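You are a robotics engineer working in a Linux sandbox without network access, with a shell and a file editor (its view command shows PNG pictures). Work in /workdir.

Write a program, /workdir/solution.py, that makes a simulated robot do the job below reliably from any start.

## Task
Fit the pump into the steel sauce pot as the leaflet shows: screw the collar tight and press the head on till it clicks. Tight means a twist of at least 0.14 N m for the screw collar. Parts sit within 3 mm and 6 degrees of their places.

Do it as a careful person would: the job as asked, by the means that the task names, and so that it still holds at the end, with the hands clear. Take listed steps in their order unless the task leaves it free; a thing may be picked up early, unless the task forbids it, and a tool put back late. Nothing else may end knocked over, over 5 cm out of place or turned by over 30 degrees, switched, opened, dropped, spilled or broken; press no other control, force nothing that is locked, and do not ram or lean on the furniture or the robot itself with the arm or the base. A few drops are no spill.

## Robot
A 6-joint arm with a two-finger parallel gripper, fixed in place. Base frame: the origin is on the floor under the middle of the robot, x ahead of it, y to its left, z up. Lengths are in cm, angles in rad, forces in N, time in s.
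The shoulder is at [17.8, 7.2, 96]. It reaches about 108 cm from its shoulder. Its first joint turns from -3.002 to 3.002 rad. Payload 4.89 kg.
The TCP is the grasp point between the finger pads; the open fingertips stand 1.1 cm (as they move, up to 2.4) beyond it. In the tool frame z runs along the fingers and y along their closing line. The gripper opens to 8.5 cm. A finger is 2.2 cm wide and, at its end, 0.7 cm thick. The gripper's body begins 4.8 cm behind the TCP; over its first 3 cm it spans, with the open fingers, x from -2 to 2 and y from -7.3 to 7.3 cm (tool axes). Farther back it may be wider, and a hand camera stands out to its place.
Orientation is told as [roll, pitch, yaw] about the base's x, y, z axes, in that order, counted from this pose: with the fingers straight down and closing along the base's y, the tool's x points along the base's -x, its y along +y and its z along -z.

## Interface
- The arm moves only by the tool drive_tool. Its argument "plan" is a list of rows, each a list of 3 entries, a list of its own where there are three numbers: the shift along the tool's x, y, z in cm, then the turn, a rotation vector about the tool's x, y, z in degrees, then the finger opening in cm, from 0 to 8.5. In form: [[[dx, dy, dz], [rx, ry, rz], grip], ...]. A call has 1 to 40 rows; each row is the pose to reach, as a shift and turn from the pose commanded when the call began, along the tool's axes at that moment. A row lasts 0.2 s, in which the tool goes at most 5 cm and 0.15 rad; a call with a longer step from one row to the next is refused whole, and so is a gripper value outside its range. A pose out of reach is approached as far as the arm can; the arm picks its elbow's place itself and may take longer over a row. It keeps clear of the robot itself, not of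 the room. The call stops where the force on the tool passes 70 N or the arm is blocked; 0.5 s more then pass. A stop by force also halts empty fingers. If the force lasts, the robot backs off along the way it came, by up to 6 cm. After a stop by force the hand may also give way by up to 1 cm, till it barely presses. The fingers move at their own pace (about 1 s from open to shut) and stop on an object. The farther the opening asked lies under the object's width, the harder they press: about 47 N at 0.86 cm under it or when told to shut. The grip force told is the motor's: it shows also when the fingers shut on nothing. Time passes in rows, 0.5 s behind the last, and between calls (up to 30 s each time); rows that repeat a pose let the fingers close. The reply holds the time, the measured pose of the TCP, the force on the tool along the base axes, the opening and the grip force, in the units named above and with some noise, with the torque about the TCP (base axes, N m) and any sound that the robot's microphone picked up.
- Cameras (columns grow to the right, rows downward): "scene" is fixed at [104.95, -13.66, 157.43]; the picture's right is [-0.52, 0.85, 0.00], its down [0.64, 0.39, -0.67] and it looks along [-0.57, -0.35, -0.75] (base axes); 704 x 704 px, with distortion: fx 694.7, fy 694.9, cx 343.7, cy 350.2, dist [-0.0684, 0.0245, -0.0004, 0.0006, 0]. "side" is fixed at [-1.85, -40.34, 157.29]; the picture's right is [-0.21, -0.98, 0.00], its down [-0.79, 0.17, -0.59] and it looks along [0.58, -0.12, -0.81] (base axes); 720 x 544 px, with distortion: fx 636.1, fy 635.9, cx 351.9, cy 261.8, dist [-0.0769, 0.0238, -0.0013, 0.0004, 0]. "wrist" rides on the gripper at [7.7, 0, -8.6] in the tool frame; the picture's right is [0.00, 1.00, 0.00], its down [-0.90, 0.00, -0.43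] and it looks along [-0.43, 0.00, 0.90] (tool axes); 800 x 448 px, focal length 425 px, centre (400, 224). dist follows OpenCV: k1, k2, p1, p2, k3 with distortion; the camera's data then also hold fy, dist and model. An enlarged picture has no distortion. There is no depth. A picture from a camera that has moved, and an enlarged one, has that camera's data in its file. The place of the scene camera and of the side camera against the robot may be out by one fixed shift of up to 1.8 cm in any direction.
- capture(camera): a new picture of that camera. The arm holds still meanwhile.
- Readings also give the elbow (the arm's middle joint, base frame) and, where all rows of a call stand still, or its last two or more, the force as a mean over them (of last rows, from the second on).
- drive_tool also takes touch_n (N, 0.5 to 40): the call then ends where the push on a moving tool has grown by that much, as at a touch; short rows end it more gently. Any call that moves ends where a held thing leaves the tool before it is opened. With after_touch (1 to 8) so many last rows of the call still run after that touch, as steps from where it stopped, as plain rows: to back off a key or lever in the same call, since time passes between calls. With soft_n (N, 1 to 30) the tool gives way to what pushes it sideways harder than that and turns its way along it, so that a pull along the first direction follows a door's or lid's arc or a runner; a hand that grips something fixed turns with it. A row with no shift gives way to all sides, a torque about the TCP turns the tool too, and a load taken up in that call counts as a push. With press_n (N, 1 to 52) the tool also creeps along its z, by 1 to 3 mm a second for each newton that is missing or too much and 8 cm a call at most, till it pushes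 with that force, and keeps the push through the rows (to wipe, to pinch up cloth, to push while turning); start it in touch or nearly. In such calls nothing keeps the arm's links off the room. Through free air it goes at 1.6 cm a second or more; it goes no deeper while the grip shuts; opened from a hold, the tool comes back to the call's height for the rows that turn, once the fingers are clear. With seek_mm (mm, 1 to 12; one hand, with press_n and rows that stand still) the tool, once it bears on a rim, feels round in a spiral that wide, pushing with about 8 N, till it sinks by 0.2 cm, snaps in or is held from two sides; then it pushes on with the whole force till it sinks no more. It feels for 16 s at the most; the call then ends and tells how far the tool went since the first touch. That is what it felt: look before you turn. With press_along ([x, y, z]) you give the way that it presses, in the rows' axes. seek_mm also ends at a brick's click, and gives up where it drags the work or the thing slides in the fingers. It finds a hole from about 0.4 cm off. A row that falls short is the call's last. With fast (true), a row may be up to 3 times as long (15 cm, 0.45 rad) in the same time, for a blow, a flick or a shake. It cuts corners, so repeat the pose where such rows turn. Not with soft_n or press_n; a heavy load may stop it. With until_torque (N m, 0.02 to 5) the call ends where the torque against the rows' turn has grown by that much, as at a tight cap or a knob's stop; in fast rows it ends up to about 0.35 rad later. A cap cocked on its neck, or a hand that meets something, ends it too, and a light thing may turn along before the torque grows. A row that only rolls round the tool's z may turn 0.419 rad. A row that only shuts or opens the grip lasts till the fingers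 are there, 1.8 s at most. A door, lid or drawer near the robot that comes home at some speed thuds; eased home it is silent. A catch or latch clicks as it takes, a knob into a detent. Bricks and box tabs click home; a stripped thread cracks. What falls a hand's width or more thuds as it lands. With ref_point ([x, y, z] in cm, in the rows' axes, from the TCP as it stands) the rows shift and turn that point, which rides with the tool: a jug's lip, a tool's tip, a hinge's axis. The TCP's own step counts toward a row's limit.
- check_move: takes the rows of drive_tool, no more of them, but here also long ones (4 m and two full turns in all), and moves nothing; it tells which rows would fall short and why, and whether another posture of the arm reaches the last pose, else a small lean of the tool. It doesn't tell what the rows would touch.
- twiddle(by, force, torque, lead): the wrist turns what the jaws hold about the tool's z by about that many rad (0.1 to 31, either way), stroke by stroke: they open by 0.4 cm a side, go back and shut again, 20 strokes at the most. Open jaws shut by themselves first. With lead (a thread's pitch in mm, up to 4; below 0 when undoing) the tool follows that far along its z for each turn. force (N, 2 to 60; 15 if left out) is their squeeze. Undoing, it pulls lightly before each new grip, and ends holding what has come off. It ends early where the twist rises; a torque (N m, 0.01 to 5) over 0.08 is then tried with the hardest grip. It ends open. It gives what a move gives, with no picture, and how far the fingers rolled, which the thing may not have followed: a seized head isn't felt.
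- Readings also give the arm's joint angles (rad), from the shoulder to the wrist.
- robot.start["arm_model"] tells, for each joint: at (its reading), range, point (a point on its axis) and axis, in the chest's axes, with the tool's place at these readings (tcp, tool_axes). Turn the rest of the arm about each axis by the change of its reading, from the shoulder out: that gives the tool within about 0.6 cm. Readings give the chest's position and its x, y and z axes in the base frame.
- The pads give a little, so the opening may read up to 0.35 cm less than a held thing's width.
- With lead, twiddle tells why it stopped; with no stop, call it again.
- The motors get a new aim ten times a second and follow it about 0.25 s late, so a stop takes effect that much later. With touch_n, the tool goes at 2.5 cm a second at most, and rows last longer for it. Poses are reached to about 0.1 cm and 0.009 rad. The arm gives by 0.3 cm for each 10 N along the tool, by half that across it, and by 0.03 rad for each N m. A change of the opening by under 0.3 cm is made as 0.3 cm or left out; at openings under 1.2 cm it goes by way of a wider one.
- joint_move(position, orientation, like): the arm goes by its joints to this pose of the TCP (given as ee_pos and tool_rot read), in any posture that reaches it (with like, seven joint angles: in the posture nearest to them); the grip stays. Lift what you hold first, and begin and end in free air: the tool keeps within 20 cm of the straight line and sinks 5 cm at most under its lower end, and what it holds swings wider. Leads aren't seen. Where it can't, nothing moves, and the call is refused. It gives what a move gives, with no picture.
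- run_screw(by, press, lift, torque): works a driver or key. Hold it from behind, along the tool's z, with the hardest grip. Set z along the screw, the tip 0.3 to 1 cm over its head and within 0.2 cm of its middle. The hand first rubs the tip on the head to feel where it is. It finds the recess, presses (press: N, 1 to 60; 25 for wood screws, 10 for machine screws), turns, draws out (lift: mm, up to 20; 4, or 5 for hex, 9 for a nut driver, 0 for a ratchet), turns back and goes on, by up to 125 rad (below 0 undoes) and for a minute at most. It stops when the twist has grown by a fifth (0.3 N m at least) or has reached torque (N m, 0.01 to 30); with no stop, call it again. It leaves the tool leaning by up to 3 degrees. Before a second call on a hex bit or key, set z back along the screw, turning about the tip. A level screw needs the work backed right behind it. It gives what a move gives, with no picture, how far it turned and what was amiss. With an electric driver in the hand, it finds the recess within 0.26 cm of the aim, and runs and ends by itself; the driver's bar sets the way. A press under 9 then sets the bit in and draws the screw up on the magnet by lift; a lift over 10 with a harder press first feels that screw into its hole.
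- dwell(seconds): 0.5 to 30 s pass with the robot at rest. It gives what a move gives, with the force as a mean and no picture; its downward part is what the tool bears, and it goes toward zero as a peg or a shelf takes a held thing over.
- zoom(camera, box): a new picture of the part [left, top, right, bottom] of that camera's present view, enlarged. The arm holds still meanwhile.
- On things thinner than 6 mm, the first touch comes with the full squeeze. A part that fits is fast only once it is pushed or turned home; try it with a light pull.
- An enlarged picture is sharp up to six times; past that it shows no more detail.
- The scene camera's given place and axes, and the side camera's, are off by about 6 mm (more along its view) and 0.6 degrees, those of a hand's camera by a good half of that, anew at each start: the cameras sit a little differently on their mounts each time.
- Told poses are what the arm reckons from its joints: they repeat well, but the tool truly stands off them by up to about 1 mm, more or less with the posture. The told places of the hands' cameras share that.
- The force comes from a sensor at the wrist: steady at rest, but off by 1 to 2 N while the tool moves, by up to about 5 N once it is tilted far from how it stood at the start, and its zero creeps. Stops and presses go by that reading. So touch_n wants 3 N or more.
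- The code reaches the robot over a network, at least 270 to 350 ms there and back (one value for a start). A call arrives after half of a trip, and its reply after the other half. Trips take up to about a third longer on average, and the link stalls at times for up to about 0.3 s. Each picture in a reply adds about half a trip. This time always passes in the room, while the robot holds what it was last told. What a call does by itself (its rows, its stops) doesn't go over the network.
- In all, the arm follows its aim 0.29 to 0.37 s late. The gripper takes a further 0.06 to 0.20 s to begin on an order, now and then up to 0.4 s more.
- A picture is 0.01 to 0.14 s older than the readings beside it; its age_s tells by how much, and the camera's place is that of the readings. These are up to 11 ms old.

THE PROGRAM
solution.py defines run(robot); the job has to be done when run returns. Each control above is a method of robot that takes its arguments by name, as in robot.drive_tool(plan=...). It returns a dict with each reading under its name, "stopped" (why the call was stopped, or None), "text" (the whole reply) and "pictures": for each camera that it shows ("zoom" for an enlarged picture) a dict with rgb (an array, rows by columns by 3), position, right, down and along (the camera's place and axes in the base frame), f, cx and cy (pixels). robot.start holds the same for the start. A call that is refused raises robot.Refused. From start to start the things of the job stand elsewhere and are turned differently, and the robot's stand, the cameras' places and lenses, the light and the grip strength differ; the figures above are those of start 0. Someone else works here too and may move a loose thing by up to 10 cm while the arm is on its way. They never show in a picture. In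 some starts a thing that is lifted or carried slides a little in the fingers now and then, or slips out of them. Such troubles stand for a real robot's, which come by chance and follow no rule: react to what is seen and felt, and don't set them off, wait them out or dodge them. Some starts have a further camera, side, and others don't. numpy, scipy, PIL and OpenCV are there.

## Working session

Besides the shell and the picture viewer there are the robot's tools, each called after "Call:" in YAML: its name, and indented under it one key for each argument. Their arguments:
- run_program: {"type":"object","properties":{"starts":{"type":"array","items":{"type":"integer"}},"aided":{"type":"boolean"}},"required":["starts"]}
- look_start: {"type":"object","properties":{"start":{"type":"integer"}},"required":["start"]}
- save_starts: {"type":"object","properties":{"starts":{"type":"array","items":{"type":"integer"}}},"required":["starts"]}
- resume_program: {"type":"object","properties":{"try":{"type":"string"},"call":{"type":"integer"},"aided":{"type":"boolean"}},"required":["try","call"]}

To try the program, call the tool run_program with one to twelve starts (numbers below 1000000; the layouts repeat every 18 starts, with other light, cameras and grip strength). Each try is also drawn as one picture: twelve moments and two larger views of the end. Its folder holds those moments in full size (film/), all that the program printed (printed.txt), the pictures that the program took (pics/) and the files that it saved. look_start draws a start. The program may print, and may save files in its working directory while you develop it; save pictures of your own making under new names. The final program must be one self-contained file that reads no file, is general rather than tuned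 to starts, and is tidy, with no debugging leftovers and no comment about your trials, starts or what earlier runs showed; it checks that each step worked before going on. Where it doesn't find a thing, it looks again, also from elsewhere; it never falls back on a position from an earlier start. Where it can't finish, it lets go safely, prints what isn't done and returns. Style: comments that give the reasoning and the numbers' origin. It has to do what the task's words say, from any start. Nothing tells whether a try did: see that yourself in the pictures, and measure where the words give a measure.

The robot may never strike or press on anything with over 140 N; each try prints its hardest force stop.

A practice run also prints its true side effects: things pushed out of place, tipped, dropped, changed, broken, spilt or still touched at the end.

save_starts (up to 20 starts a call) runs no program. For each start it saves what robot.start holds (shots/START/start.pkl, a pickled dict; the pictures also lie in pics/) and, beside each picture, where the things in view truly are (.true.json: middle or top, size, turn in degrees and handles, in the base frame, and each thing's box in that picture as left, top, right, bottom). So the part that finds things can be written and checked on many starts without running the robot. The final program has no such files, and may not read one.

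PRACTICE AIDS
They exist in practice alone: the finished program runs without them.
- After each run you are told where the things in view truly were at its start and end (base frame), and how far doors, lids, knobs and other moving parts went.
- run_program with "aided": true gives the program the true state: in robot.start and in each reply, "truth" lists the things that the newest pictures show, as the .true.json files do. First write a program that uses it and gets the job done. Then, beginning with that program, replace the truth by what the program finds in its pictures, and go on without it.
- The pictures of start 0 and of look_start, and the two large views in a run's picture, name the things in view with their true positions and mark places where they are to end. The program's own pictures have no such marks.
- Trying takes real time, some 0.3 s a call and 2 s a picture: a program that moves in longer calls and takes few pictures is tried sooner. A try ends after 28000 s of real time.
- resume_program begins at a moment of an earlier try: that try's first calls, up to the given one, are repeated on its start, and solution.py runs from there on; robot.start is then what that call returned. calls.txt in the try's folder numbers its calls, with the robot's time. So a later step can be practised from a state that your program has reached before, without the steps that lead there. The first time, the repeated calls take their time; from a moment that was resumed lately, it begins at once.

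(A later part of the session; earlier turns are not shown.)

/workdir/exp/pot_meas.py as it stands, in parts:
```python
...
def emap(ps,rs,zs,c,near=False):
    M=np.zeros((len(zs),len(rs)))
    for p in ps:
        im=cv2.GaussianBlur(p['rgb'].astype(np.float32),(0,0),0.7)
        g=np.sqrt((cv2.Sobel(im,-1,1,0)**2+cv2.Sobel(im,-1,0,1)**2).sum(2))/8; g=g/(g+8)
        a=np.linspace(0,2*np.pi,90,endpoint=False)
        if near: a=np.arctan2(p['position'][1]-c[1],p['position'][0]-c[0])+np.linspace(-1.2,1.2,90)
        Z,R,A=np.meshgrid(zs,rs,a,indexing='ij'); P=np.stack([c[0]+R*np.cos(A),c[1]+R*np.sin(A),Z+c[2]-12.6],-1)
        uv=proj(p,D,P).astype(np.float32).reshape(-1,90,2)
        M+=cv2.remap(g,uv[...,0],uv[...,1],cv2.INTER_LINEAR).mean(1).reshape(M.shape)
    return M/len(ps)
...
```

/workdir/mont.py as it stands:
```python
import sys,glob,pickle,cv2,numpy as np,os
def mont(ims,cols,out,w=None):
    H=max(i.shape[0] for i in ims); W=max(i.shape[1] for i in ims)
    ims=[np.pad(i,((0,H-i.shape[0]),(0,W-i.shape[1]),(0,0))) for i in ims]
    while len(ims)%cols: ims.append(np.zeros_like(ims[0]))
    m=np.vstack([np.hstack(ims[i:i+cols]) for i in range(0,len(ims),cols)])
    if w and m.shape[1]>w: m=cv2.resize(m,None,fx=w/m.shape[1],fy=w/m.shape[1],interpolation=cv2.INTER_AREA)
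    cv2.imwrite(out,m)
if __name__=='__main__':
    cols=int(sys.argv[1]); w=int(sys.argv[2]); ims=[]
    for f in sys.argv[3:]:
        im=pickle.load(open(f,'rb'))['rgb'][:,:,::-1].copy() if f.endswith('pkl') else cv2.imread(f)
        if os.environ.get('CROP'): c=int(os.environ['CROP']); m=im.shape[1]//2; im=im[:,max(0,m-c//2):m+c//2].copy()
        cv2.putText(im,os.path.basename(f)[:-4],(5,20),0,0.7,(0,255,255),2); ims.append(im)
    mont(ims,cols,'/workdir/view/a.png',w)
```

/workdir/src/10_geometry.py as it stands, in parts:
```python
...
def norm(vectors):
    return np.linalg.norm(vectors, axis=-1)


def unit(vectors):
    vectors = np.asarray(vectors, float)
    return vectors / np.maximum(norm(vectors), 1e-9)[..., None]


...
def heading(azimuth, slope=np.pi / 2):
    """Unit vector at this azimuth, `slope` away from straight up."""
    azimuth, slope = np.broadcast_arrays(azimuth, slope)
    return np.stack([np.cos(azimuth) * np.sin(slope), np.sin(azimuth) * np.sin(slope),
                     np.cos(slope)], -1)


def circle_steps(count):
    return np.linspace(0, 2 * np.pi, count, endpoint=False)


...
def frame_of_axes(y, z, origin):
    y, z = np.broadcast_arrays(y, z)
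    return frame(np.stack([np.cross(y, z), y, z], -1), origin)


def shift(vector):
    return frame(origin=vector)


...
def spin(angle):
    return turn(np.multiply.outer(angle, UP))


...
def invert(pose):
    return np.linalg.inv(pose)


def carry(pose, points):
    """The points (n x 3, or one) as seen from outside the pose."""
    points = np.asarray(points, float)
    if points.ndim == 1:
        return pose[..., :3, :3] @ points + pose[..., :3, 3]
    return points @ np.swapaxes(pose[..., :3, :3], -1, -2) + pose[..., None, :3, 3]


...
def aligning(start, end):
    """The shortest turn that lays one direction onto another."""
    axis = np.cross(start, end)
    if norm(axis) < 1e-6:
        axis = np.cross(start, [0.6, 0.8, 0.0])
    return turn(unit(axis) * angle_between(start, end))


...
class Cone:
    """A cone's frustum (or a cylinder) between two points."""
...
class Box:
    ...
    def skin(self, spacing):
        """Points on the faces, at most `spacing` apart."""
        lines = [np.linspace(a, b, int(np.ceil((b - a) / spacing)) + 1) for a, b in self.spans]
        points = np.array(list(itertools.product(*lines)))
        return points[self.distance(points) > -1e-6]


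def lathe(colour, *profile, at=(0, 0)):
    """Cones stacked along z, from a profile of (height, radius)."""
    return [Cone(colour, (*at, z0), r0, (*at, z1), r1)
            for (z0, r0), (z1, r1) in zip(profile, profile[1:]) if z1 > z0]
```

View /workdir/view/a.png

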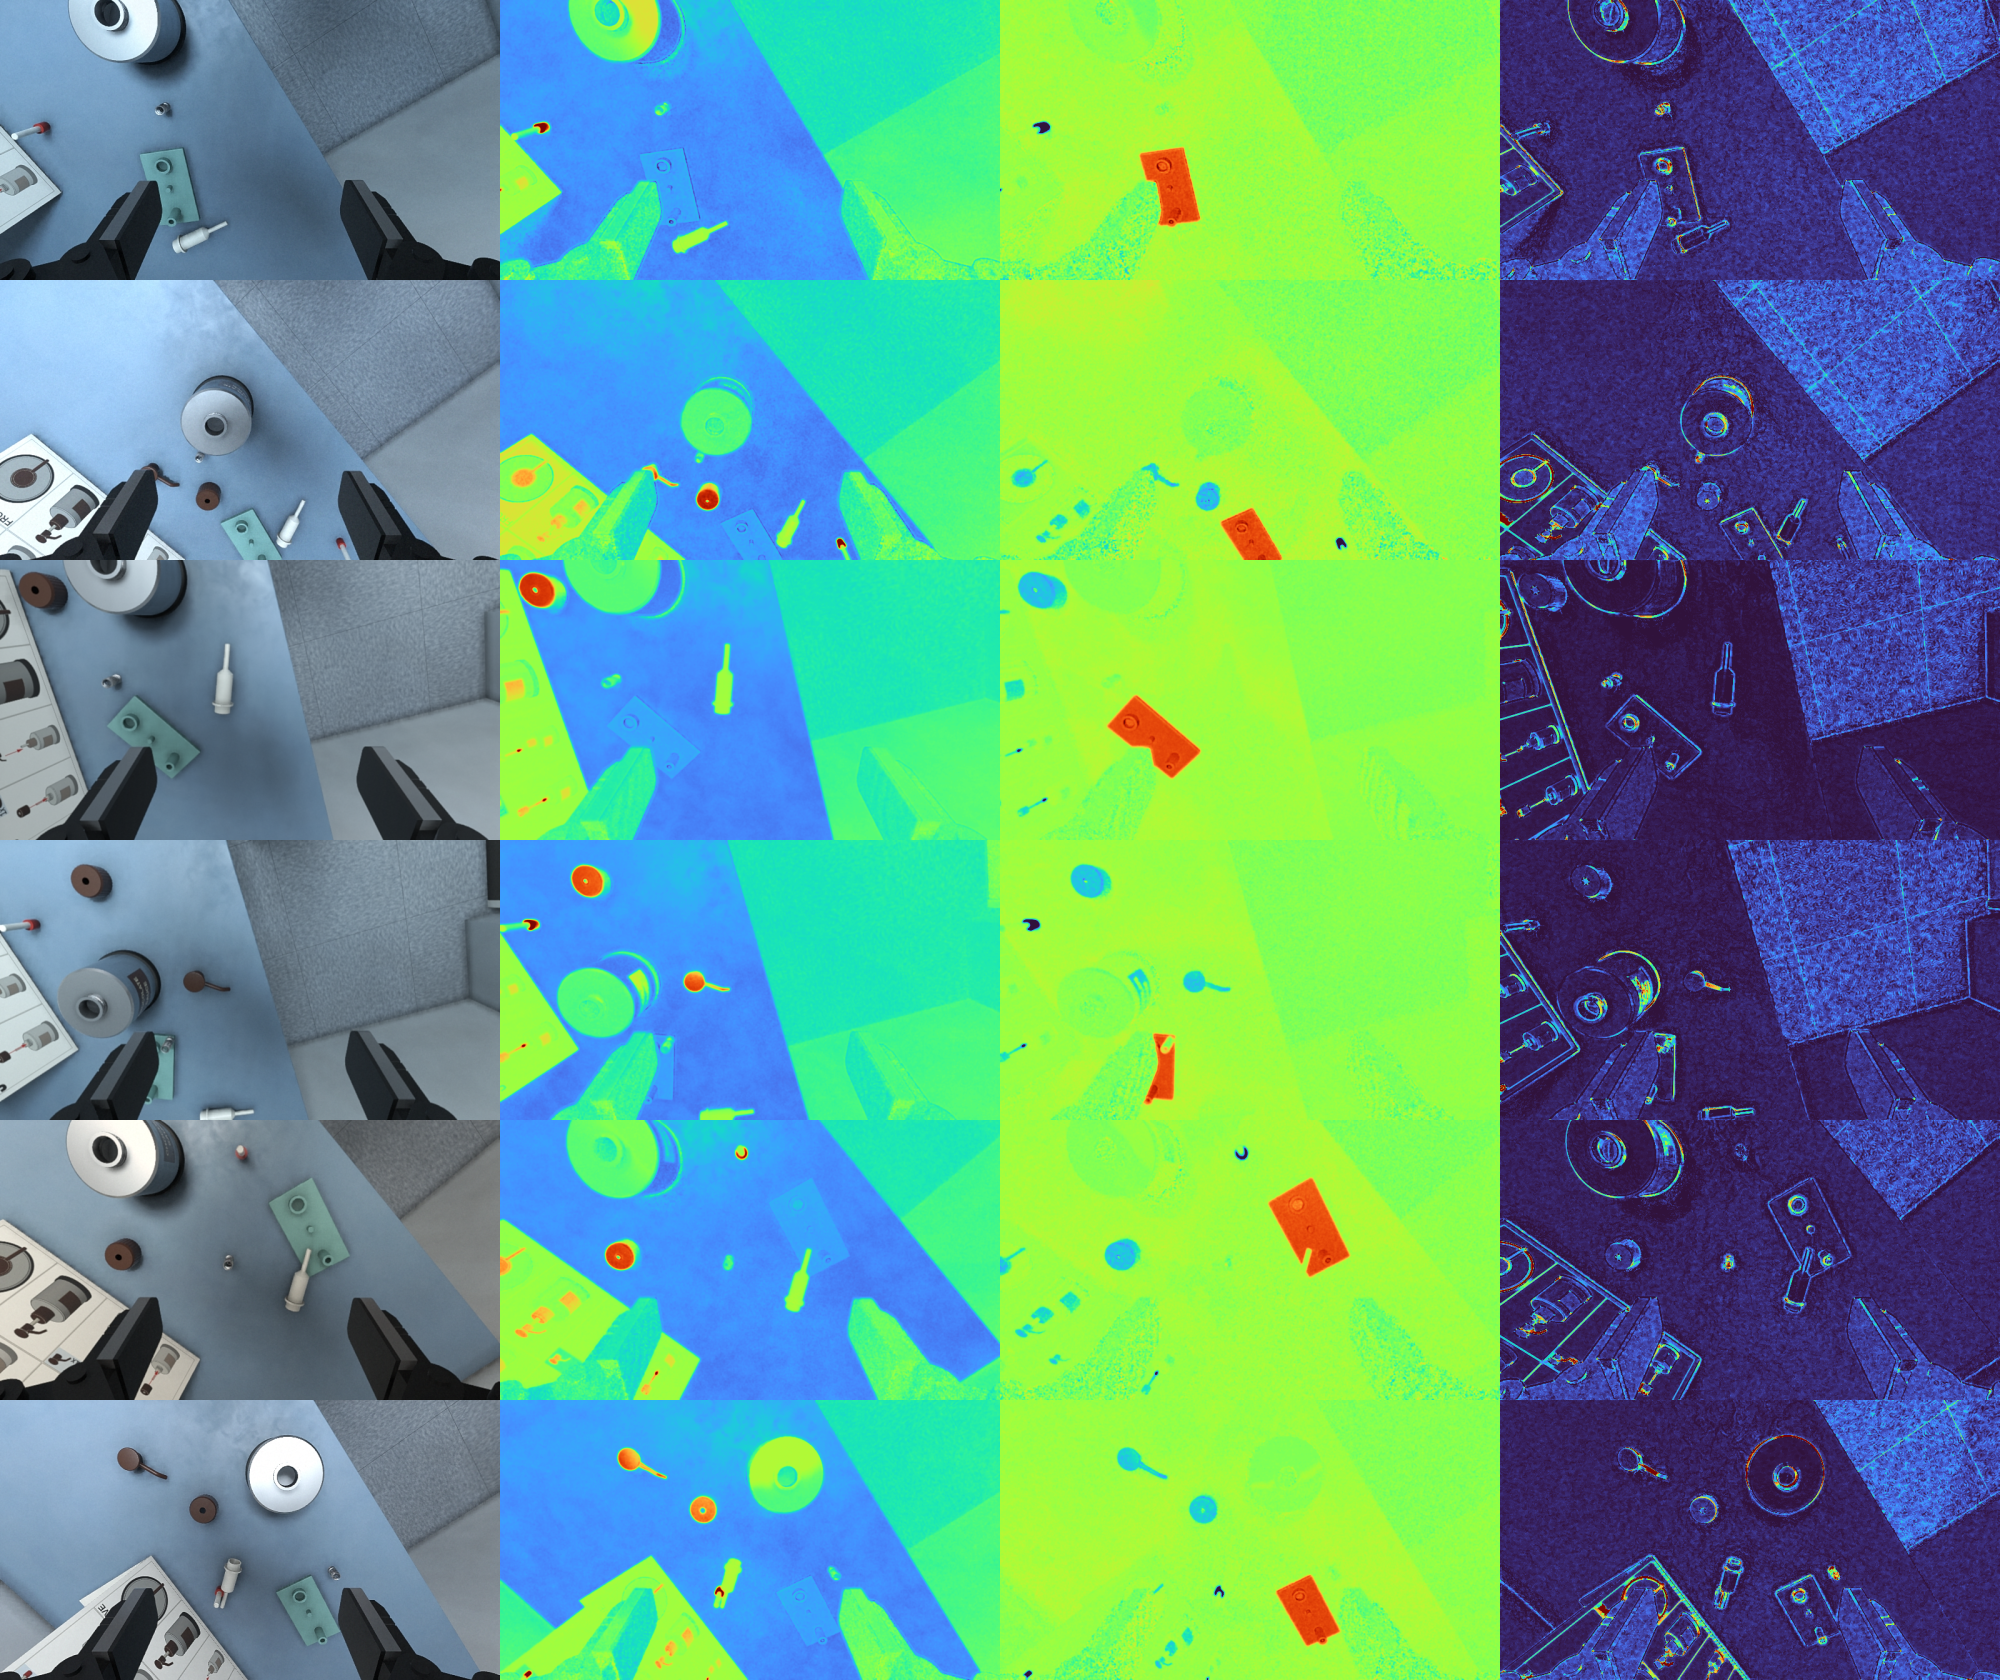

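```bash
cd /workdir && cat > src/20_things.py <<'E'

# --------------------------------------------------------------------------------------
# The things. Sizes (cm) are measured from their outlines in enlarged pictures. Each has
# its origin in the middle of its lower end and its z up, as in the finished pump.
# --------------------------------------------------------------------------------------

NECK_TOP, NECK_BORE = 12.6, 1.45
POT_RADIUS, POT_SHOULDER = 5.47, 11.2
BARREL_TOP = NECK_TOP + 1.6
PLATE_TOP = 1.0


class Thing:
    """pieces: convex solids. rims: (radius, height, side) of circles that show as edges
    from above (side 1) or below (-1). rests: the directions, in its own frame, that can
    point down when it lies still. middle: the centre of its outline."""

    def __init__(self, name, pieces, middle, rests, rims=(), lathed=True):
        self.name, self.pieces, self.rims, self.lathed = name, pieces, rims, lathed
        self.middle = np.array(middle, float)
        self.corners = np.concatenate([piece.corners for piece in pieces])
        self.size = norm(self.corners - self.middle).max()
        self.colours = sorted({piece.colour for piece in pieces})
        self.rests = [self.resting(down) for down in rests]
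        self.pose = None

    def resting(self, down):
        """Its pose on the plane z = 0, with its middle over the origin."""
        pose = aligning(unit(down), -UP) @ shift(-self.middle)
        return shift(-UP * carry(pose, self.corners)[:, 2].min()) @ pose

    def hulls(self, pose, colour=None):
        return [carry(pose, piece.corners) for piece in self.pieces
                if colour in (None, piece.colour)]

    def distance(self, points, pose):
        local = carry(invert(pose), points)
        return np.min([piece.distance(local) for piece in self.pieces], 0)

    @property
    def centre(self):
        return carry(self.pose, self.middle)


class Part(Thing):
    """A pump part. seat: the height of its origin over the table when it is fitted.
    grips: (radius, bottom, top, reach) of each straight stretch that the pads may take;
    they must not go down the part farther than `reach`."""

    def __init__(self, name, pieces, middle, rests, seat, grips, **more):
        super().__init__(name, pieces, middle, rests, **more)
        self.seat, self.grips, self.fitted = seat, grips, False


def lying(tilt, azimuth=0.0):
    """The down direction of a part whose axis is tilted so far from upright (degrees)."""
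    return heading(np.radians(azimuth), np.radians(180 - tilt))


def make_pot():
    pieces = lathe("steel", (0, 5.98), (1.7, 5.98), (1.7, POT_RADIUS), (10.9, POT_RADIUS),
                   (POT_SHOULDER, 5.18), (POT_SHOULDER, 1.9), (NECK_TOP, 1.9))
    rims = [(POT_RADIUS, 10.9, 1), (5.18, POT_SHOULDER, 1), (NECK_BORE, NECK_TOP, 1)]
    return Thing("pot", pieces, (0, 0, 6.3), [-UP], rims)


def make_stand():
    """The green drying stand is no part of the pump, but parts lie on it and beside it."""
    posts = [(-4.5, 1.5, 2.2), (0.0, 0.5, 2.4), (5.0, 0.95, 4.5)]
    pieces = [Box("green", (-7.5, 7.5), (-4, 4), (0, PLATE_TOP))]
    for x, radius, top in posts:
        pieces += lathe("green", (PLATE_TOP, radius), (top, radius), at=(x, 0))
    return Thing("stand", pieces, (0, 0, 0.5), [-UP], lathed=False)


def make_parts():
    """The five parts in the leaflet's order. The seats follow from the sizes: the flange
    lies on the neck, the spring on the barrel's floor, the plunger on the spring."""
    barrel = Part(
        "barrel",
        lathe("white", (0, 0.4), (4, 0.4), (4.8, 1.275), (9.6, 1.275), (9.6, 1.75),
              (9.9, 1.75), (9.9, 1.275), (11.2, 1.275)),
        (0, 0, 6.5), [lying(84.4), UP], NECK_TOP - 9.6,
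        [(1.275, 9.9, 11.2, 10.1), (1.275, 4.8, 9.6, 5.5)], rims=[(1.03, 11.2, 1)])
    spring = Part(
        "spring", lathe("wire", (0, 0.78), (3.6, 0.78)),
        (0, 0, 1.8), [-UP, lying(90)], NECK_TOP - 4.4,
        [(0.78, 0, 3.6, 1.9), (0.78, 0, 3.6, 1.3)])
    plunger = Part(
        "plunger",
        lathe("red", (0, 0.75), (0.15, 0.9), (1.8, 0.9)) + lathe("white", (1.8, 0.5), (6.58, 0.5)),
        (0, 0, 2.6), [-UP, lying(94.8)], NECK_TOP - 0.8,
        [(0.5, 1.8, 6.5, 4.0), (0.9, 0.15, 1.8, 0.3)])
    collar = Part(
        "collar", lathe("brown", (0, 2.45), (3.1, 2.45), (3.35, 2.24)),
        (0, 0, 1.7), [-UP, lying(90), UP], NECK_TOP - 1.3,
        [(2.45, 0, 3.1, 1.2)], rims=[(0.57, 3.35, 1), (1.93, 0, -1)])
    spout = [Cone("brown", (1, 0, 1.95), 0.37, (5, 0, 1.84), 0.37),
             Cone("brown", (5, 0, 1.84), 0.37, (6.15, 0, 0.41), 0.37)]
    head = Part(
        "head",
        lathe("brown", (0, 1.24), (2.4, 1.24), (2.4, 1.88), (2.9, 1.88), (3.1, 1.67)) + spout,
        (0.7, 0, 1.9), [-UP, lying(75, 81), lying(75, -81), UP], NECK_TOP + 4.85,
        [(1.88, 2.35, 2.95, 1.7)], lathed=False)
    return barrel, spring, plunger, collar, head


# --------------------------------------------------------------------------------------
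# The hand's shape, in the tool frame: the data sheet's figures, completed from pictures.
# --------------------------------------------------------------------------------------

OPEN = 8.5
PAD_HALF_WIDTH, PAD_LENGTH, PAD_THICKNESS = 1.1, 3.75, 0.7


def fingertip(opening):
    """How far the tips stand beyond the TCP: they swing on 5.9 cm links (1.1 to 2.4 cm)."""
    return np.sqrt(5.9 ** 2 - (opening / 2 - 0.47) ** 2) - 3.45


def finger_boxes(opening):
    """Pad, the link behind it and the knuckle, for both fingers."""
    tip, inner = fingertip(opening), opening / 2
    root, outer = tip - PAD_LENGTH, inner + PAD_THICKNESS
    sizes = [(PAD_HALF_WIDTH, (inner, outer), (root, tip)),
             (0.75, (outer, outer + 0.65), (root, tip - 0.62)),
             (1.45, (inner, inner + 3.2), (root - 1.95, root))]
    return [Box(None, (-half, half), np.multiply(side, y), z)
            for half, y, z in sizes for side in (1, -1)]


def palm_boxes(opening):
    """Linkage, housing, camera and the bracket opposite the camera."""
    span = max(6.2, opening / 2 + 3.1)
    return [Box(None, (-2, 2), (-span, span), (-9, -4.8)),
            Box(None, (-3.6, 3.6), (-4, 4), (-17, -9)),
            Box(None, (3.6, 9.8), (-2.5, 2.5), (-11.5, -8.2)),
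            Box(None, (-5.4, -3), (-2.5, 2.5), (-12, -8.3))]


@functools.lru_cache(maxsize=None)
def hand_points(opening):
    """Points on the hand's skin: close together near the tips, where room is scarce."""
    fingers = finger_boxes(opening)
    return (np.concatenate([box.skin(0.75) for box in fingers[:4]]),
            np.concatenate([box.skin(2.2) for box in fingers[4:] + palm_boxes(opening)]))

E
cat > src/30_vision.py <<'E'

# --------------------------------------------------------------------------------------
# Vision. Only the wrist camera measures: it can go close, and its error can be found.
# --------------------------------------------------------------------------------------

def ramp(values, low, high):
    return np.clip((values - low) / (high - low), 0, 1)


def blur(image, sigma):
    return cv2.GaussianBlur(image, (0, 0), sigma)


def disc(diameter):
    size = 2 * int(diameter / 2) + 1
    return cv2.getStructuringElement(cv2.MORPH_ELLIPSE, (size, size))


def sample(image, pixels):
    pixels = pixels.astype(np.float32)
    return cv2.remap(image, pixels[..., 0], pixels[..., 1], cv2.INTER_LINEAR,
                     borderMode=cv2.BORDER_REPLICATE)


def fill(shape, outlines):
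    """Mask of the convex hulls of these sets of pixel positions."""
    mask = np.zeros(shape, np.uint8)
    for outline in outlines:
        sixteenths = np.round(np.clip(outline, -2e4, 2e4) * 16).astype(np.int32)
        cv2.fillConvexPoly(mask, cv2.convexHull(sixteenths), 1, shift=4)
    return mask


def camera_pose(picture):
    return frame_of_axes(unit(picture["down"]), unit(picture["along"]), picture["position"])


class Eye:
    """What is known of the wrist camera: its mount, the mount's error, the table's tone."""

    def __init__(self, picture, tool):
        self.told_mount = invert(tool) @ camera_pose(picture)
        self.error = np.eye(4)
        self.f, self.shape = picture["f"], picture["rgb"].shape[:2]
        self.table_tone = np.zeros(3, np.float32)

    @property
    def mount(self):
        return self.told_mount @ self.error

    def learn_table(self, views):
        """The table is the bluest large surface; colours are judged against it, which
        takes out the light's and the camera's cast."""
        tones = np.concatenate([view.tones[::4, ::4][view.free[::4, ::4]] for view in views])
        warmth = tones[:, 0]
        bluest = np.median(warmth[warmth < np.percentile(warmth, 25)])
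        self.table_tone = np.median(tones[abs(warmth - bluest) < 0.08], 0)


class View:
    """One wrist picture. `hidden` are hulls that ride with the hand in front of the scene."""

    def __init__(self, eye, picture, tool, opening, hidden=()):
        self.eye, self.tool, self.rgb = eye, tool, picture["rgb"]
        self.told, self.f, self.shape = camera_pose(picture), picture["f"], self.rgb.shape[:2]
        self.centre = np.array([picture["cx"], picture["cy"]]) - 0.5
        fingers = self.mask([carry(tool, box.corners) for box in finger_boxes(opening)])
        self.past_fingers = cv2.dilate(fingers, disc(self.f / 50)) == 0
        self.free = self.past_fingers & (cv2.dilate(self.mask(hidden), disc(self.f / 30)) == 0)

    @property
    def camera(self):
        return self.told @ self.eye.error

    def pixels(self, points, error=np.eye(4)):
        local = carry(invert(self.camera @ error), points)
        return self.f * local[..., :2] / np.maximum(local[..., 2:], 0.5) + self.centre

    def scale(self, point):
        """Pixels for each cm at that point."""
        return self.f / max(carry(invert(self.camera), point)[2], 0.5)

    def mask(self, hulls):
        return fill(self.shape, [self.pixels(hull) for hull in hulls])

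    def read(self, image, pixels):
        """The image's values at these pixels, and zero outside it."""
        column, row = np.moveaxis(np.round(pixels).astype(int), -1, 0)
        inside = (row >= 0) & (row < self.shape[0]) & (column >= 0) & (column < self.shape[1])
        return image[row * inside, column * inside] * inside

    def onto_level(self, points, height):
        """Where the rays through these points meet the level at that height."""
        rays = points - self.camera[:3, 3]
        drop = (height - self.camera[2, 3]) / np.minimum(rays[..., 2:], -1e-3)
        return self.camera[:3, 3] + rays * drop

    def ground(self, pixels, height):
        local = np.c_[(pixels - self.centre) / self.f, np.ones(len(pixels))]
        return self.onto_level(carry(self.camera, local), height)

    def plan(self, image, corner, count, step):
        """The image as a map of the level through `corner`, count x count cells."""
        lens = np.array([[self.f, 0, self.centre[0]], [0, self.f, self.centre[1]], [0, 0, 1]])
        level = np.array([[step, 0, corner[0]], [0, step, corner[1]], [0, 0, corner[2]], [0, 0, 1]])
        return cv2.warpPerspective(image, lens @ invert(self.camera)[:3] @ level, (count, count),
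                                   flags=cv2.INTER_LINEAR | cv2.WARP_INVERSE_MAP)

    @functools.cached_property
    def tones(self):
        """Warmth (red over blue), greenness and lightness as logarithms, so that shade
        leaves the first two alone. The 12 keeps the grain of dark pixels small."""
        red, green, blue = cv2.split(np.log(blur(self.rgb.astype(np.float32), 0.8) + 12))
        return cv2.merge([red - blue, green - (red + blue) / 2, (red + green + blue) / 3])

    @functools.cached_property
    def paint(self):
        """How surely each pixel has each colour. Against the table (spread 0.04), white and
        steel are warmer by 0.2 to 0.3, the stand is greener by 0.17, brown is less green
        by 0.08 where it isn't nearly black, and red by over 0.2."""
        warmth, green, light = cv2.split(self.tones - self.eye.table_tone)
        other, stand, red = ramp(warmth, 0.07, 0.17), ramp(green, 0.06, 0.12), ramp(-green, 0.13, 0.2)
        brown = other * np.maximum(ramp(-green, 0.035, 0.065), ramp(-light, 0.5, 0.9))
        white = ramp(warmth, 0.14, 0.24) * ramp(light, -0.45, -0.1) * (1 - brown)
        return {"table": (1 - other) * (1 - stand), "green": stand, "red": red,
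                "brown": brown * (1 - red), "white": white, "steel": other}

    def coil(self, point):
        """Where there are stripes as fine as the spring's 0.4 cm pitch would be at that
        point. Closing less opening answers to them up to their outline, not to one edge."""
        kernel = disc(max(0.5 * self.scale(point), 5))
        fine = blur(np.log(self.rgb.astype(np.float32) + 30), 0.7)
        depth = (cv2.morphologyEx(fine, cv2.MORPH_CLOSE, kernel)
                 - cv2.morphologyEx(fine, cv2.MORPH_OPEN, kernel))
        return cv2.morphologyEx(ramp(depth.max(2), 0.06, 0.2), cv2.MORPH_CLOSE, kernel)

    def evidence(self, colour, point):
        """From +1 where a pixel has that colour to -1 where it shows what things lie on."""
        paint = self.paint
        bare = paint["table"] + (paint["green"] if colour != "green" else 0)
        if colour != "wire":
            return paint[colour] - bare
        steel = cv2.morphologyEx(1 - bare, cv2.MORPH_CLOSE, disc(max(0.5 * self.scale(point), 3)))
        return steel * (1.5 + 0.5 * blur(self.coil(point), 1.5)) - 1

    def edge_image(self, thing, point):
        if thing.colours == ["wire"]:
            return 0.4 * blur(self.coil(point), 0.04 * self.scale(point) + 0.5)[..., None]
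        return self.tones * np.float32([1.3, 2.0, 0.8])


# ---- Finding: outlines are matched on maps of the table, so that all views add up. ----

def find_pots(views, shoulder_heights, around, span):
    """Likely places of the pot's foot, best first: a steel disc with table all round it,
    at the height where the views agree on it."""
    step = 0.4
    count = int(2 * span / step)
    radius = norm(np.stack(np.mgrid[-18:19, -18:19], -1)) * step
    inside = (radius > POT_RADIUS - 1.3) & (radius < POT_RADIUS - 0.1)
    outside = (radius > POT_RADIUS + 0.2) & (radius < POT_RADIUS + 1.4)
    kernel = (inside / inside.sum() - outside / outside.sum()).astype(np.float32)
    scores = np.zeros((len(shoulder_heights), count, count), np.float32)
    for view in views:
        evidence = (view.paint["steel"] - 0.5) * view.free
        for score, height in zip(scores, shoulder_heights):
            level = view.plan(evidence, np.r_[around[:2] - span, height], count, step)
            response = cv2.filter2D(level, -1, kernel)
            score += response * abs(response)
    best = scores.max(0)
    rows, columns = np.nonzero((best == ndimage.maximum_filter(best, 15)) & (best > 0.2))
    found = [(best[row, column], *(around[:2] - span + step * np.array([column, row])),
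              shoulder_heights[scores[:, row, column].argmax()] - POT_SHOULDER)
             for row, column in zip(rows, columns)]
    return [np.array(place) for _, *place in sorted(found, reverse=True)]


def seeds_of(thing, views, maps, height, allowed):
    """Places on the table with a blob of the thing's main colour and about its width."""
    width = min(np.ptp(thing.corners, axis=0))
    found = []
    for view, evidence in zip(views, maps):
        sigma = 0.3 * width * view.f / (view.camera[2, 3] - height) / 2
        half = cv2.pyrDown(evidence[thing.colours[0]])
        blobs = blur(half, sigma) - blur(half, 2.5 * sigma)
        rows, columns = np.nonzero((blobs == ndimage.maximum_filter(blobs, int(4 * sigma) + 3))
                                   & (blobs > 0.25) & (blur(half, sigma) > -0.3))
        places = view.ground(2.0 * np.c_[columns, rows], height)
        found += [(blobs[row, column], place) for row, column, place, ok
                  in zip(rows, columns, places, allowed(places)) if ok]
    seeds = []
    for _, place in sorted(found, key=lambda entry: -entry[0]):
        if all(norm(place - seed) > 0.5 * width + 0.5 for seed in seeds):
            seeds.append(place)
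    return seeds[:12]


def match_at(thing, views, maps, seed, table):
    """(score, pose) of the best way of resting near the seed. A view scores 1 where the
    outline is filled with the right colours and bare table lies round it."""
    step = max(0.12, thing.size / 36)
    half, play = int((thing.size + 2.5) / step), int((0.4 * thing.size + 1.2) / step)
    corner = seed - step * (half + play) * np.array([1, 1, 0])
    levels = [(view, {colour: view.plan(image, corner, 2 * (half + play) + 1, step)
                      for colour, image in evidence.items()})
              for view, evidence in zip(views, maps)]
    levels = [(view, level) for view, level in levels if any(m.any() for m in level.values())]
    band, best = disc(2 * max(0.5, 0.1 * thing.size) / step), (-1.0, None)
    for rest in thing.rests:
        upright = abs(rest[2, 2]) > 0.99
        for yaw in circle_steps(1 if thing.lathed and upright else 24):
            pose = shift(np.r_[seed[:2], table]) @ spin(yaw) @ rest
            scores = []
            for view, level in levels:
                masks = {colour: fill((2 * half + 1,) * 2, [
                    (view.onto_level(hull, seed[2]) - seed)[:, :2] / step + half
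                    for hull in thing.hulls(pose, colour)]) for colour in thing.colours}
                outside = 1 - np.max(list(masks.values()), 0)
                score = 0
                for colour, mask in masks.items():
                    rim = cv2.dilate(mask, band) * outside
                    kernel = mask / max(mask.sum(), 1) - rim / max(rim.sum(), 1)
                    score += cv2.matchTemplate(level[colour], kernel.astype(np.float32), cv2.TM_CCORR)
                scores.append(score / (2 * len(masks)))
            # Cubes let one clear view count for more than several doubtful ones.
            total = np.cbrt(np.sum(np.power(scores, 3), 0)) if scores else np.zeros((1, 1))
            row, column = np.unravel_index(total.argmax(), total.shape)
            if total[row, column] > best[0]:
                best = total[row, column], shift([(column - play) * step, (row - play) * step, 0]) @ pose
    return best


def find(thing, views, table, allowed, known):
    """Candidates (score, pose) for a thing on the table, best first. What the `known`
    things cover in a view counts neither for nor against."""
    height = table + min(carry(rest, thing.middle)[2] for rest in thing.rests) + 0.4
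    maps = []
    for view in views:
        below = np.r_[view.camera[:2, 3], height]
        covered = view.mask([hull for other in known for hull in other.hulls(other.pose)])
        usable = view.free & (cv2.dilate(covered, disc(5)) == 0)
        maps.append({colour: view.evidence(colour, below) * usable for colour in thing.colours})
    found = [match_at(thing, views, maps, seed, table)
             for seed in seeds_of(thing, views, maps, height, allowed)]
    candidates = []
    for score, pose in sorted(found, key=lambda entry: -entry[0]):
        if score > 0.3 and all(norm(carry(pose, thing.middle) - carry(other, thing.middle)) > 3
                               for _, other in candidates):
            candidates.append((score, pose))
    return candidates

E
cat > exp/off.py <<'E'
import sys,glob,pickle,time,os
sys.path.insert(0,'/workdir')
for f in sorted(glob.glob('/workdir/src/[1-7]*.py')): exec(compile(open(f).read(),f,'exec'))
from mont import mont
np.set_printoptions(precision=2,suppress=True,linewidth=200,legacy='1.25')
TRUTH=pickle.load(open('/workdir/truth18.pkl','rb'))
def load(files):
    ps=[pickle.load(open(f,'rb')) for f in files]; eye=Eye(ps[0],ps[0]['tool'])
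    return eye,[View(eye,p,p['tool'],p.get('width',8.5)) for p in ps]
def survey(L):
    eye,views=load(sorted(glob.glob(f'/workdir/runs/01[01]_start{36+L}/*survey.pkl'))); eye.learn_table(views); return eye,views
def draw(view,things,im=None,col=(0,255,0)):
    im=view.rgb[:,:,::-1].copy() if im is None else im
    for t,p in things:
        m=view.mask(t.hulls(p)); cs,_=cv2.findContours(m,cv2.RETR_EXTERNAL,cv2.CHAIN_APPROX_NONE); cv2.drawContours(im,cs,-1,col,1)
    return im
def true(L,name): return [v for k,v in TRUTH[L].items() if name in k][0]
E
cat > exp/t1.py <<'E'
from off import *
for L in eval(sys.argv[1]):
    eye,views=survey(L); t0=time.time()
    tp=np.array(true(L,'pot')['centre'])
    pots=find_pots(views,np.arange(79,92,1.),tp+[10,10,0],50); print(L,'pot',pots[0]-tp+[0,0,80.3],len(pots),round(time.time()-t0,1))
    pot=make_pot(); pot.pose=shift(np.r_[pots[0][:2],74]); known=[pot]; stand=make_stand(); b,s,p,c,h=make_parts()
    for t in (stand,c,h,b,p,s):
        t0=time.time(); cs=find(t,views,74,lambda P:norm(P-tp)<55,known)
        if not cs: print('   ',t.name,'NONE'); continue
        t.pose=cs[0][1]
        if t is not stand:
            known.append(t); tr=true(L,t.name); mid=(t.corners.max(0)+t.corners.min(0))/2
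            e=[round(float(norm(carry(q,mid)-tr['centre'])),1) for _,q in cs[:3]]; tl=np.degrees(np.arccos(t.pose[2,2]))
            print('   ',t.name,'BAD' if e[0]>1.5 or abs(tl-tr['tilt'])>20 else '',e,[round(float(x),2) for x,_ in cs[:3]],round(tl),round(time.time()-t0,1),end=';')
        else: print('    stand',[round(float(x),2) for x,_ in cs[:3]],round(time.time()-t0,1),end=';')
    print()
    pickle.dump({t.name:t.pose for t in known+[stand]},open(f'/tmp/found{L}.pkl','wb'))
E
cd exp && (OMP_NUM_THREADS=1 python3 t1.py "range(9)" > /tmp/a.txt 2>&1 & OMP_NUM_THREADS=1 python3 t1.py "range(9,18)" > /tmp/b.txt 2>&1; wait; cat /tmp/a.txt /tmp/b.txt)
```

```text
/workdir/exp/t1.py:13: RuntimeWarning: invalid value encountered in arccos
  e=[round(float(norm(carry(q,mid)-tr['centre'])),1) for _,q in cs[:3]]; tl=np.degrees(np.arccos(t.pose[2,2]))
0 pot [ 0.4 -0.4 72.8] 2 0.3
    stand [0.94] 1.3;    collar  [0.2, 16.7, 37.7] [1.21, 0.79, 0.32] 0 1.1;    head BAD [4.5, 28.4, 24.8] [0.94, 0.38, 0.35] 0 5.5;    barrel  [0.1, 42.5, 64.4] [0.79, 0.51, 0.49] 84 1.5;    plunger  [0.2, 8.7, 8.6] [1.07, 0.43, 0.43] 0 3.0;    spring  [0.2, 33.5, 24.6] [0.78, 0.59, 0.46] 0 1.0;
1 pot [ 0.   0.  73.8] 3 0.3
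    stand [1.48] 1.3;    collar  [0.3, 8.4, 19.8] [1.17, 0.87, 0.32] 0 1.2;    head BAD [4.5, 45.2, 27.6] [0.97, 0.39, 0.36] 0 5.4;    barrel  [0.5, 59.0, 34.7] [1.05, 0.53, 0.49] 84 1.5;    plunger  [0.3, 4.9, 21.1] [1.06, 0.46, 0.43] 0 2.9;    spring  [0.2, 20.8, 23.2] [0.89, 0.55, 0.53] 0 1.1;
2 pot [ 0.4 -0.8 72.8] 3 0.3
    stand [1.17, 0.32] 1.3;    collar  [0.5, 12.6, 19.0] [1.27, 0.82, 0.38] 0 1.1;    head  [0.3, 29.7, 14.6] [1.15, 0.42, 0.38] 0 5.7;    barrel  [0.7, 55.4, 45.5] [1.09, 0.54, 0.46] 84 1.4;    plunger  [0.5, 12.9, 37.3] [0.77, 0.43, 0.39] 0 2.8;    spring  [0.5, 24.0, 56.3] [0.79, 0.64, 0.5] 0 0.9;
3 pot [ 0.8 -0.8 72.8] 1 0.3
    stand [1.31, 0.35, 0.3] 1.3;    collar  [0.8, 24.8] [1.23, 0.88] 0 1.2;    head  [0.9, 14.2, 24.4] [1.2, 0.36, 0.33] 0 5.8;    barrel BAD [5.1, 24.6, 29.9] [0.78, 0.58, 0.5] 84 1.5;    plunger  [0.9, 32.9, 50.1] [0.92, 0.45, 0.42] 0 2.7;    spring  [1.0, 38.8, 42.0] [0.61, 0.49, 0.46] 0 1.0;
4 pot [-0.4  0.  73.8] 2 0.3
    stand [1.16] 1.2;    collar BAD [0.3, 17.7, 46.1] [1.1, 0.77, 0.37] 180 1.1;Traceback (most recent call last):
  File "/workdir/exp/t1.py", line 14, in <module>
    print('   ',t.name,'BAD' if e[0]>1.5 or abs(tl-tr['tilt'])>20 else '',e,[round(float(x),2) for x,_ in cs[:3]],round(tl),round(time.time()-t0,1),end=';')
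                                                                                                                  ~~~~~^^^^
ValueError: cannot convert float NaN to integer
/workdir/exp/t1.py:13: RuntimeWarning: invalid value encountered in arccos
  e=[round(float(norm(carry(q,mid)-tr['centre'])),1) for _,q in cs[:3]]; tl=np.degrees(np.arccos(t.pose[2,2]))
9 pot [-0.   0.  73.8] 3 0.3
    stand [1.07] 1.2;    collar BAD [0.3, 18.4, 29.0] [1.14, 0.92, 0.39] 180 1.1;Traceback (most recent call last):
  File "/workdir/exp/t1.py", line 14, in <module>
    print('   ',t.name,'BAD' if e[0]>1.5 or abs(tl-tr['tilt'])>20 else '',e,[round(float(x),2) for x,_ in cs[:3]],round(tl),round(time.time()-t0,1),end=';')
                                                                                                                  ~~~~~^^^^
ValueError: cannot convert float NaN to integer
```

```bash
cd /workdir/exp && sed -i 's/np.arccos(t.pose\[2,2\])/np.arccos(np.clip(t.pose[2,2],-1,1))/' t1.py && cat > t1v.py <<'E'
from off import *
out=[]
for L,name in eval(sys.argv[1]):
    eye,views=survey(L); F=pickle.load(open(f'/tmp/found{L}.pkl','rb')); things={t.name:t for t in (make_pot(),make_stand(),*make_parts())}
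    c=np.array(true(L,name)['centre']) if name!='stand' else F['stand'][:3,3]
    for v in views:
        uv=v.pixels(c)
        if 0<uv[0]<800 and 0<uv[1]<448:
            im=draw(v,[(things[n],p) for n,p in F.items()]); im=cv2.getRectSubPix(im,(180,180),tuple(map(float,uv))); im=cv2.resize(im,None,fx=1.5,fy=1.5); cv2.putText(im,f'{L} {name}',(3,15),0,.5,(0,255,255)); out.append(im)
mont(out,7,'/workdir/view/a.png',1900)
E
(OMP_NUM_THREADS=1 python3 t1.py "range(4,11)" > /tmp/a.txt 2>&1 & OMP_NUM_THREADS=1 python3 t1.py "range(11,18)" > /tmp/b.txt 2>&1; wait; cat /tmp/a.txt /tmp/b.txt | tr -s ' ' ); python3 t1v.py "[(0,'head'),(1,'head'),(3,'barrel')]"
```

```text
4 pot [-0.4 0. 73.8] 2 0.3
 stand [1.16] 1.3; collar BAD [0.3, 17.7, 46.1] [1.1, 0.77, 0.37] 180 1.1; head [0.4, 60.6, 29.5] [1.05, 0.37, 0.34] 0 5.4; barrel [0.1, 58.3, 43.2] [0.96, 0.6, 0.58] 84 1.4; plunger [0.2, 41.3, 45.3] [0.96, 0.44, 0.44] 0 2.7; spring [0.1, 58.3, 15.3] [0.53, 0.48, 0.42] 90 0.9;
5 pot [-0.4 -0.4 74.8] 2 0.3
 stand [1.04, 0.31] 1.3; collar BAD [0.9, 21.6, 31.1] [1.15, 0.86, 0.47] 90 1.4; head BAD [4.8, 36.1, 43.4] [0.84, 0.43, 0.43] 0 6.1; barrel [0.3, 33.6, 39.8] [0.87, 0.62, 0.59] 84 1.5; plunger BAD [2.1, 24.5, 14.3] [0.72, 0.42, 0.41] 0 2.9; spring [0.3, 32.7, 19.1] [0.69, 0.54, 0.52] 0 1.0;
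6 pot [-0.4 0.4 74.8] 1 0.3
 stand [0.99] 1.3; collar BAD [0.4, 18.1, 12.5] [1.18, 0.79, 0.4] 180 1.2; head [0.6, 30.4, 44.0] [0.82, 0.4, 0.33] 0 5.8; barrel [0.4, 47.1, 39.5] [0.97, 0.51, 0.46] 84 1.4; plunger [0.3, 20.7, 49.2] [0.57, 0.36, 0.36] 0 2.3; spring [0.5, 61.4, 63.7] [0.76, 0.54, 0.51] 0 0.9;
7 pot [ 0. -0.4 73.8] 3 0.3
 stand [1.31] 1.3; collar [0.3, 8.1, 28.9] [0.76, 0.6, 0.4] 0 1.1; head BAD [0.4, 32.0, 28.4] [0.7, 0.42, 0.38] 180 5.0; barrel [0.5, 26.7, 39.1] [1.12, 0.62, 0.52] 84 1.3; plunger [0.4, 20.6, 15.1] [0.92, 0.53, 0.51] 0 2.7; spring [0.5, 7.7, 8.1] [0.98, 0.54, 0.43] 0 1.0;
8 pot [ 0. 0. 73.8] 1 0.3
 stand [1.1] 1.3; collar [0.0, 30.6, 16.6] [1.23, 0.81, 0.36] 0 1.3; head [0.2, 44.4, 31.7] [1.19, 0.41, 0.35] 0 5.9; barrel [0.2, 46.0, 34.6] [1.04, 0.61, 0.52] 84 1.3; plunger [0.1, 9.4, 33.0] [0.99, 0.49, 0.49] 0 2.5; spring [0.1, 28.3, 23.8] [0.96, 0.54, 0.52] 0 0.9;
9 pot [-0. 0. 73.8] 3 0.3
 stand [1.07] 1.1; collar BAD [0.3, 18.4, 29.0] [1.14, 0.92, 0.39] 180 1.0; head [0.2, 22.3, 15.6] [1.15, 0.43, 0.39] 0 5.7; barrel [0.4, 37.0, 37.8] [1.18, 0.6, 0.55] 84 1.4; plunger [0.2, 19.8, 17.8] [1.06, 0.38, 0.36] 95 2.9; spring [0.1, 10.2, 28.9] [0.67, 0.56, 0.5] 90 1.0;
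10 pot [ 0.4 0.4 74.8] 1 0.3
 stand [1.06, 0.33] 1.3; collar BAD [0.6, 11.9, 45.1] [1.16, 0.95, 0.37] 180 1.4; head [0.8, 36.6, 12.8] [1.16, 0.39, 0.38] 0 5.8; barrel [1.4, 50.8, 38.5] [0.75, 0.53, 0.48] 84 1.5; plunger [0.3, 26.7, 32.3] [0.77, 0.38, 0.35] 0 3.0; spring [1.0, 18.0, 26.3] [0.69, 0.49, 0.39] 0 1.1;
11 pot [ 0. 0. 73.8] 3 0.3
 stand [1.13] 1.3; collar BAD [0.2, 23.2, 21.6] [1.21, 0.85, 0.36] 180 1.3; head [0.4, 36.5, 46.2] [1.04, 0.37, 0.36] 0 5.8; barrel [0.4, 37.4, 51.4] [0.96, 0.6, 0.57] 84 1.5; plunger [0.2, 21.9, 7.1] [1.01, 0.46, 0.44] 0 2.9; spring [1.0, 19.7, 15.1] [0.72, 0.5, 0.44] 0 1.0;
12 pot [ 0. -0.4 73.8] 2 0.3
 stand [1.33, 0.61] 1.2; collar BAD [0.4, 17.7, 14.4] [1.27, 0.5, 0.4] 180 1.3; head [0.3, 25.8, 32.4] [0.69, 0.45, 0.41] 0 5.8; barrel [0.4, 19.5, 18.2] [1.38, 0.6, 0.59] 84 1.5; plunger [0.4, 9.1, 19.3] [1.11, 0.52, 0.47] 0 2.8; spring [0.3, 19.3, 13.1] [0.97, 0.51, 0.5] 0 1.0;
13 pot [-0.4 -0.4 73.8] 1 0.3
 stand [1.39] 1.2; collar BAD [0.6, 23.6, 10.4] [1.15, 0.92, 0.38] 180 1.3; head [0.6, 12.3, 33.7] [1.07, 0.49, 0.36] 0 6.0; barrel [0.6, 17.0, 19.0] [1.14, 0.63, 0.61] 84 1.5; plunger [0.6, 30.0, 7.6] [0.91, 0.46, 0.41] 0 2.7; spring [0.5, 24.6, 47.3] [0.94, 0.58, 0.48] 0 1.0;
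14 pot [ 0. 0.8 73.8] 2 0.3
 stand [1.13] 1.3; collar BAD [0.8, 31.6, 30.7] [1.23, 0.79, 0.3] 180 1.2; head [0.7, 34.2, 44.2] [0.99, 0.38, 0.36] 0 5.6; barrel [0.6, 44.8, 46.5] [0.95, 0.55, 0.53] 84 1.5; plunger [0.7, 17.0, 43.1] [1.01, 0.45, 0.42] 0 2.7; spring [0.8, 74.2, 36.7] [0.96, 0.5, 0.46] 0 1.0;
15 pot [ 0.4 0.4 72.8] 1 0.3
 stand [1.12, 0.31] 1.3; collar [0.5, 14.3, 13.5] [1.2, 0.78, 0.43] 0 1.3; head BAD [0.6, 25.3, 30.6] [0.96, 0.45, 0.42] 180 5.8; barrel [0.3, 12.9, 10.6] [0.95, 0.61, 0.56] 84 1.4; plunger [0.6, 8.6, 16.5] [0.83, 0.48, 0.42] 0 2.7; spring [0.5, 35.8, 22.6] [0.93, 0.51, 0.46] 0 1.0;
16 pot [-0.4 0. 73.8] 3 0.3
 stand [1.32, 0.31, 0.31] 1.3; collar BAD [0.4, 30.0, 37.4] [1.09, 0.92, 0.35] 180 1.2; head BAD [3.7, 10.3, 21.6] [1.07, 0.37, 0.37] 0 5.4; barrel [0.3, 39.8, 46.1] [0.82, 0.57, 0.54] 84 1.4; plunger [0.2, 4.0, 29.4] [0.98, 0.59, 0.47] 0 2.8; spring [0.3, 20.8, 27.4] [0.9, 0.66, 0.5] 0 1.1;
17 pot [ 0. -0.4 73.8] 2 0.3
 stand [1.17, 0.32] 1.3; collar [0.6, 44.1, 19.1] [1.2, 0.81, 0.43] 0 1.2; head [0.7, 23.9, 30.9] [0.91, 0.45, 0.43] 0 5.6; barrel BAD [3.9, 38.5, 30.5] [1.0, 0.58, 0.55] 84 1.4; plunger [0.5, 10.9, 21.9] [0.95, 0.55, 0.44] 0 2.4; spring [0.7, 18.5, 71.9] [0.94, 0.61, 0.52] 0 0.9;
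```

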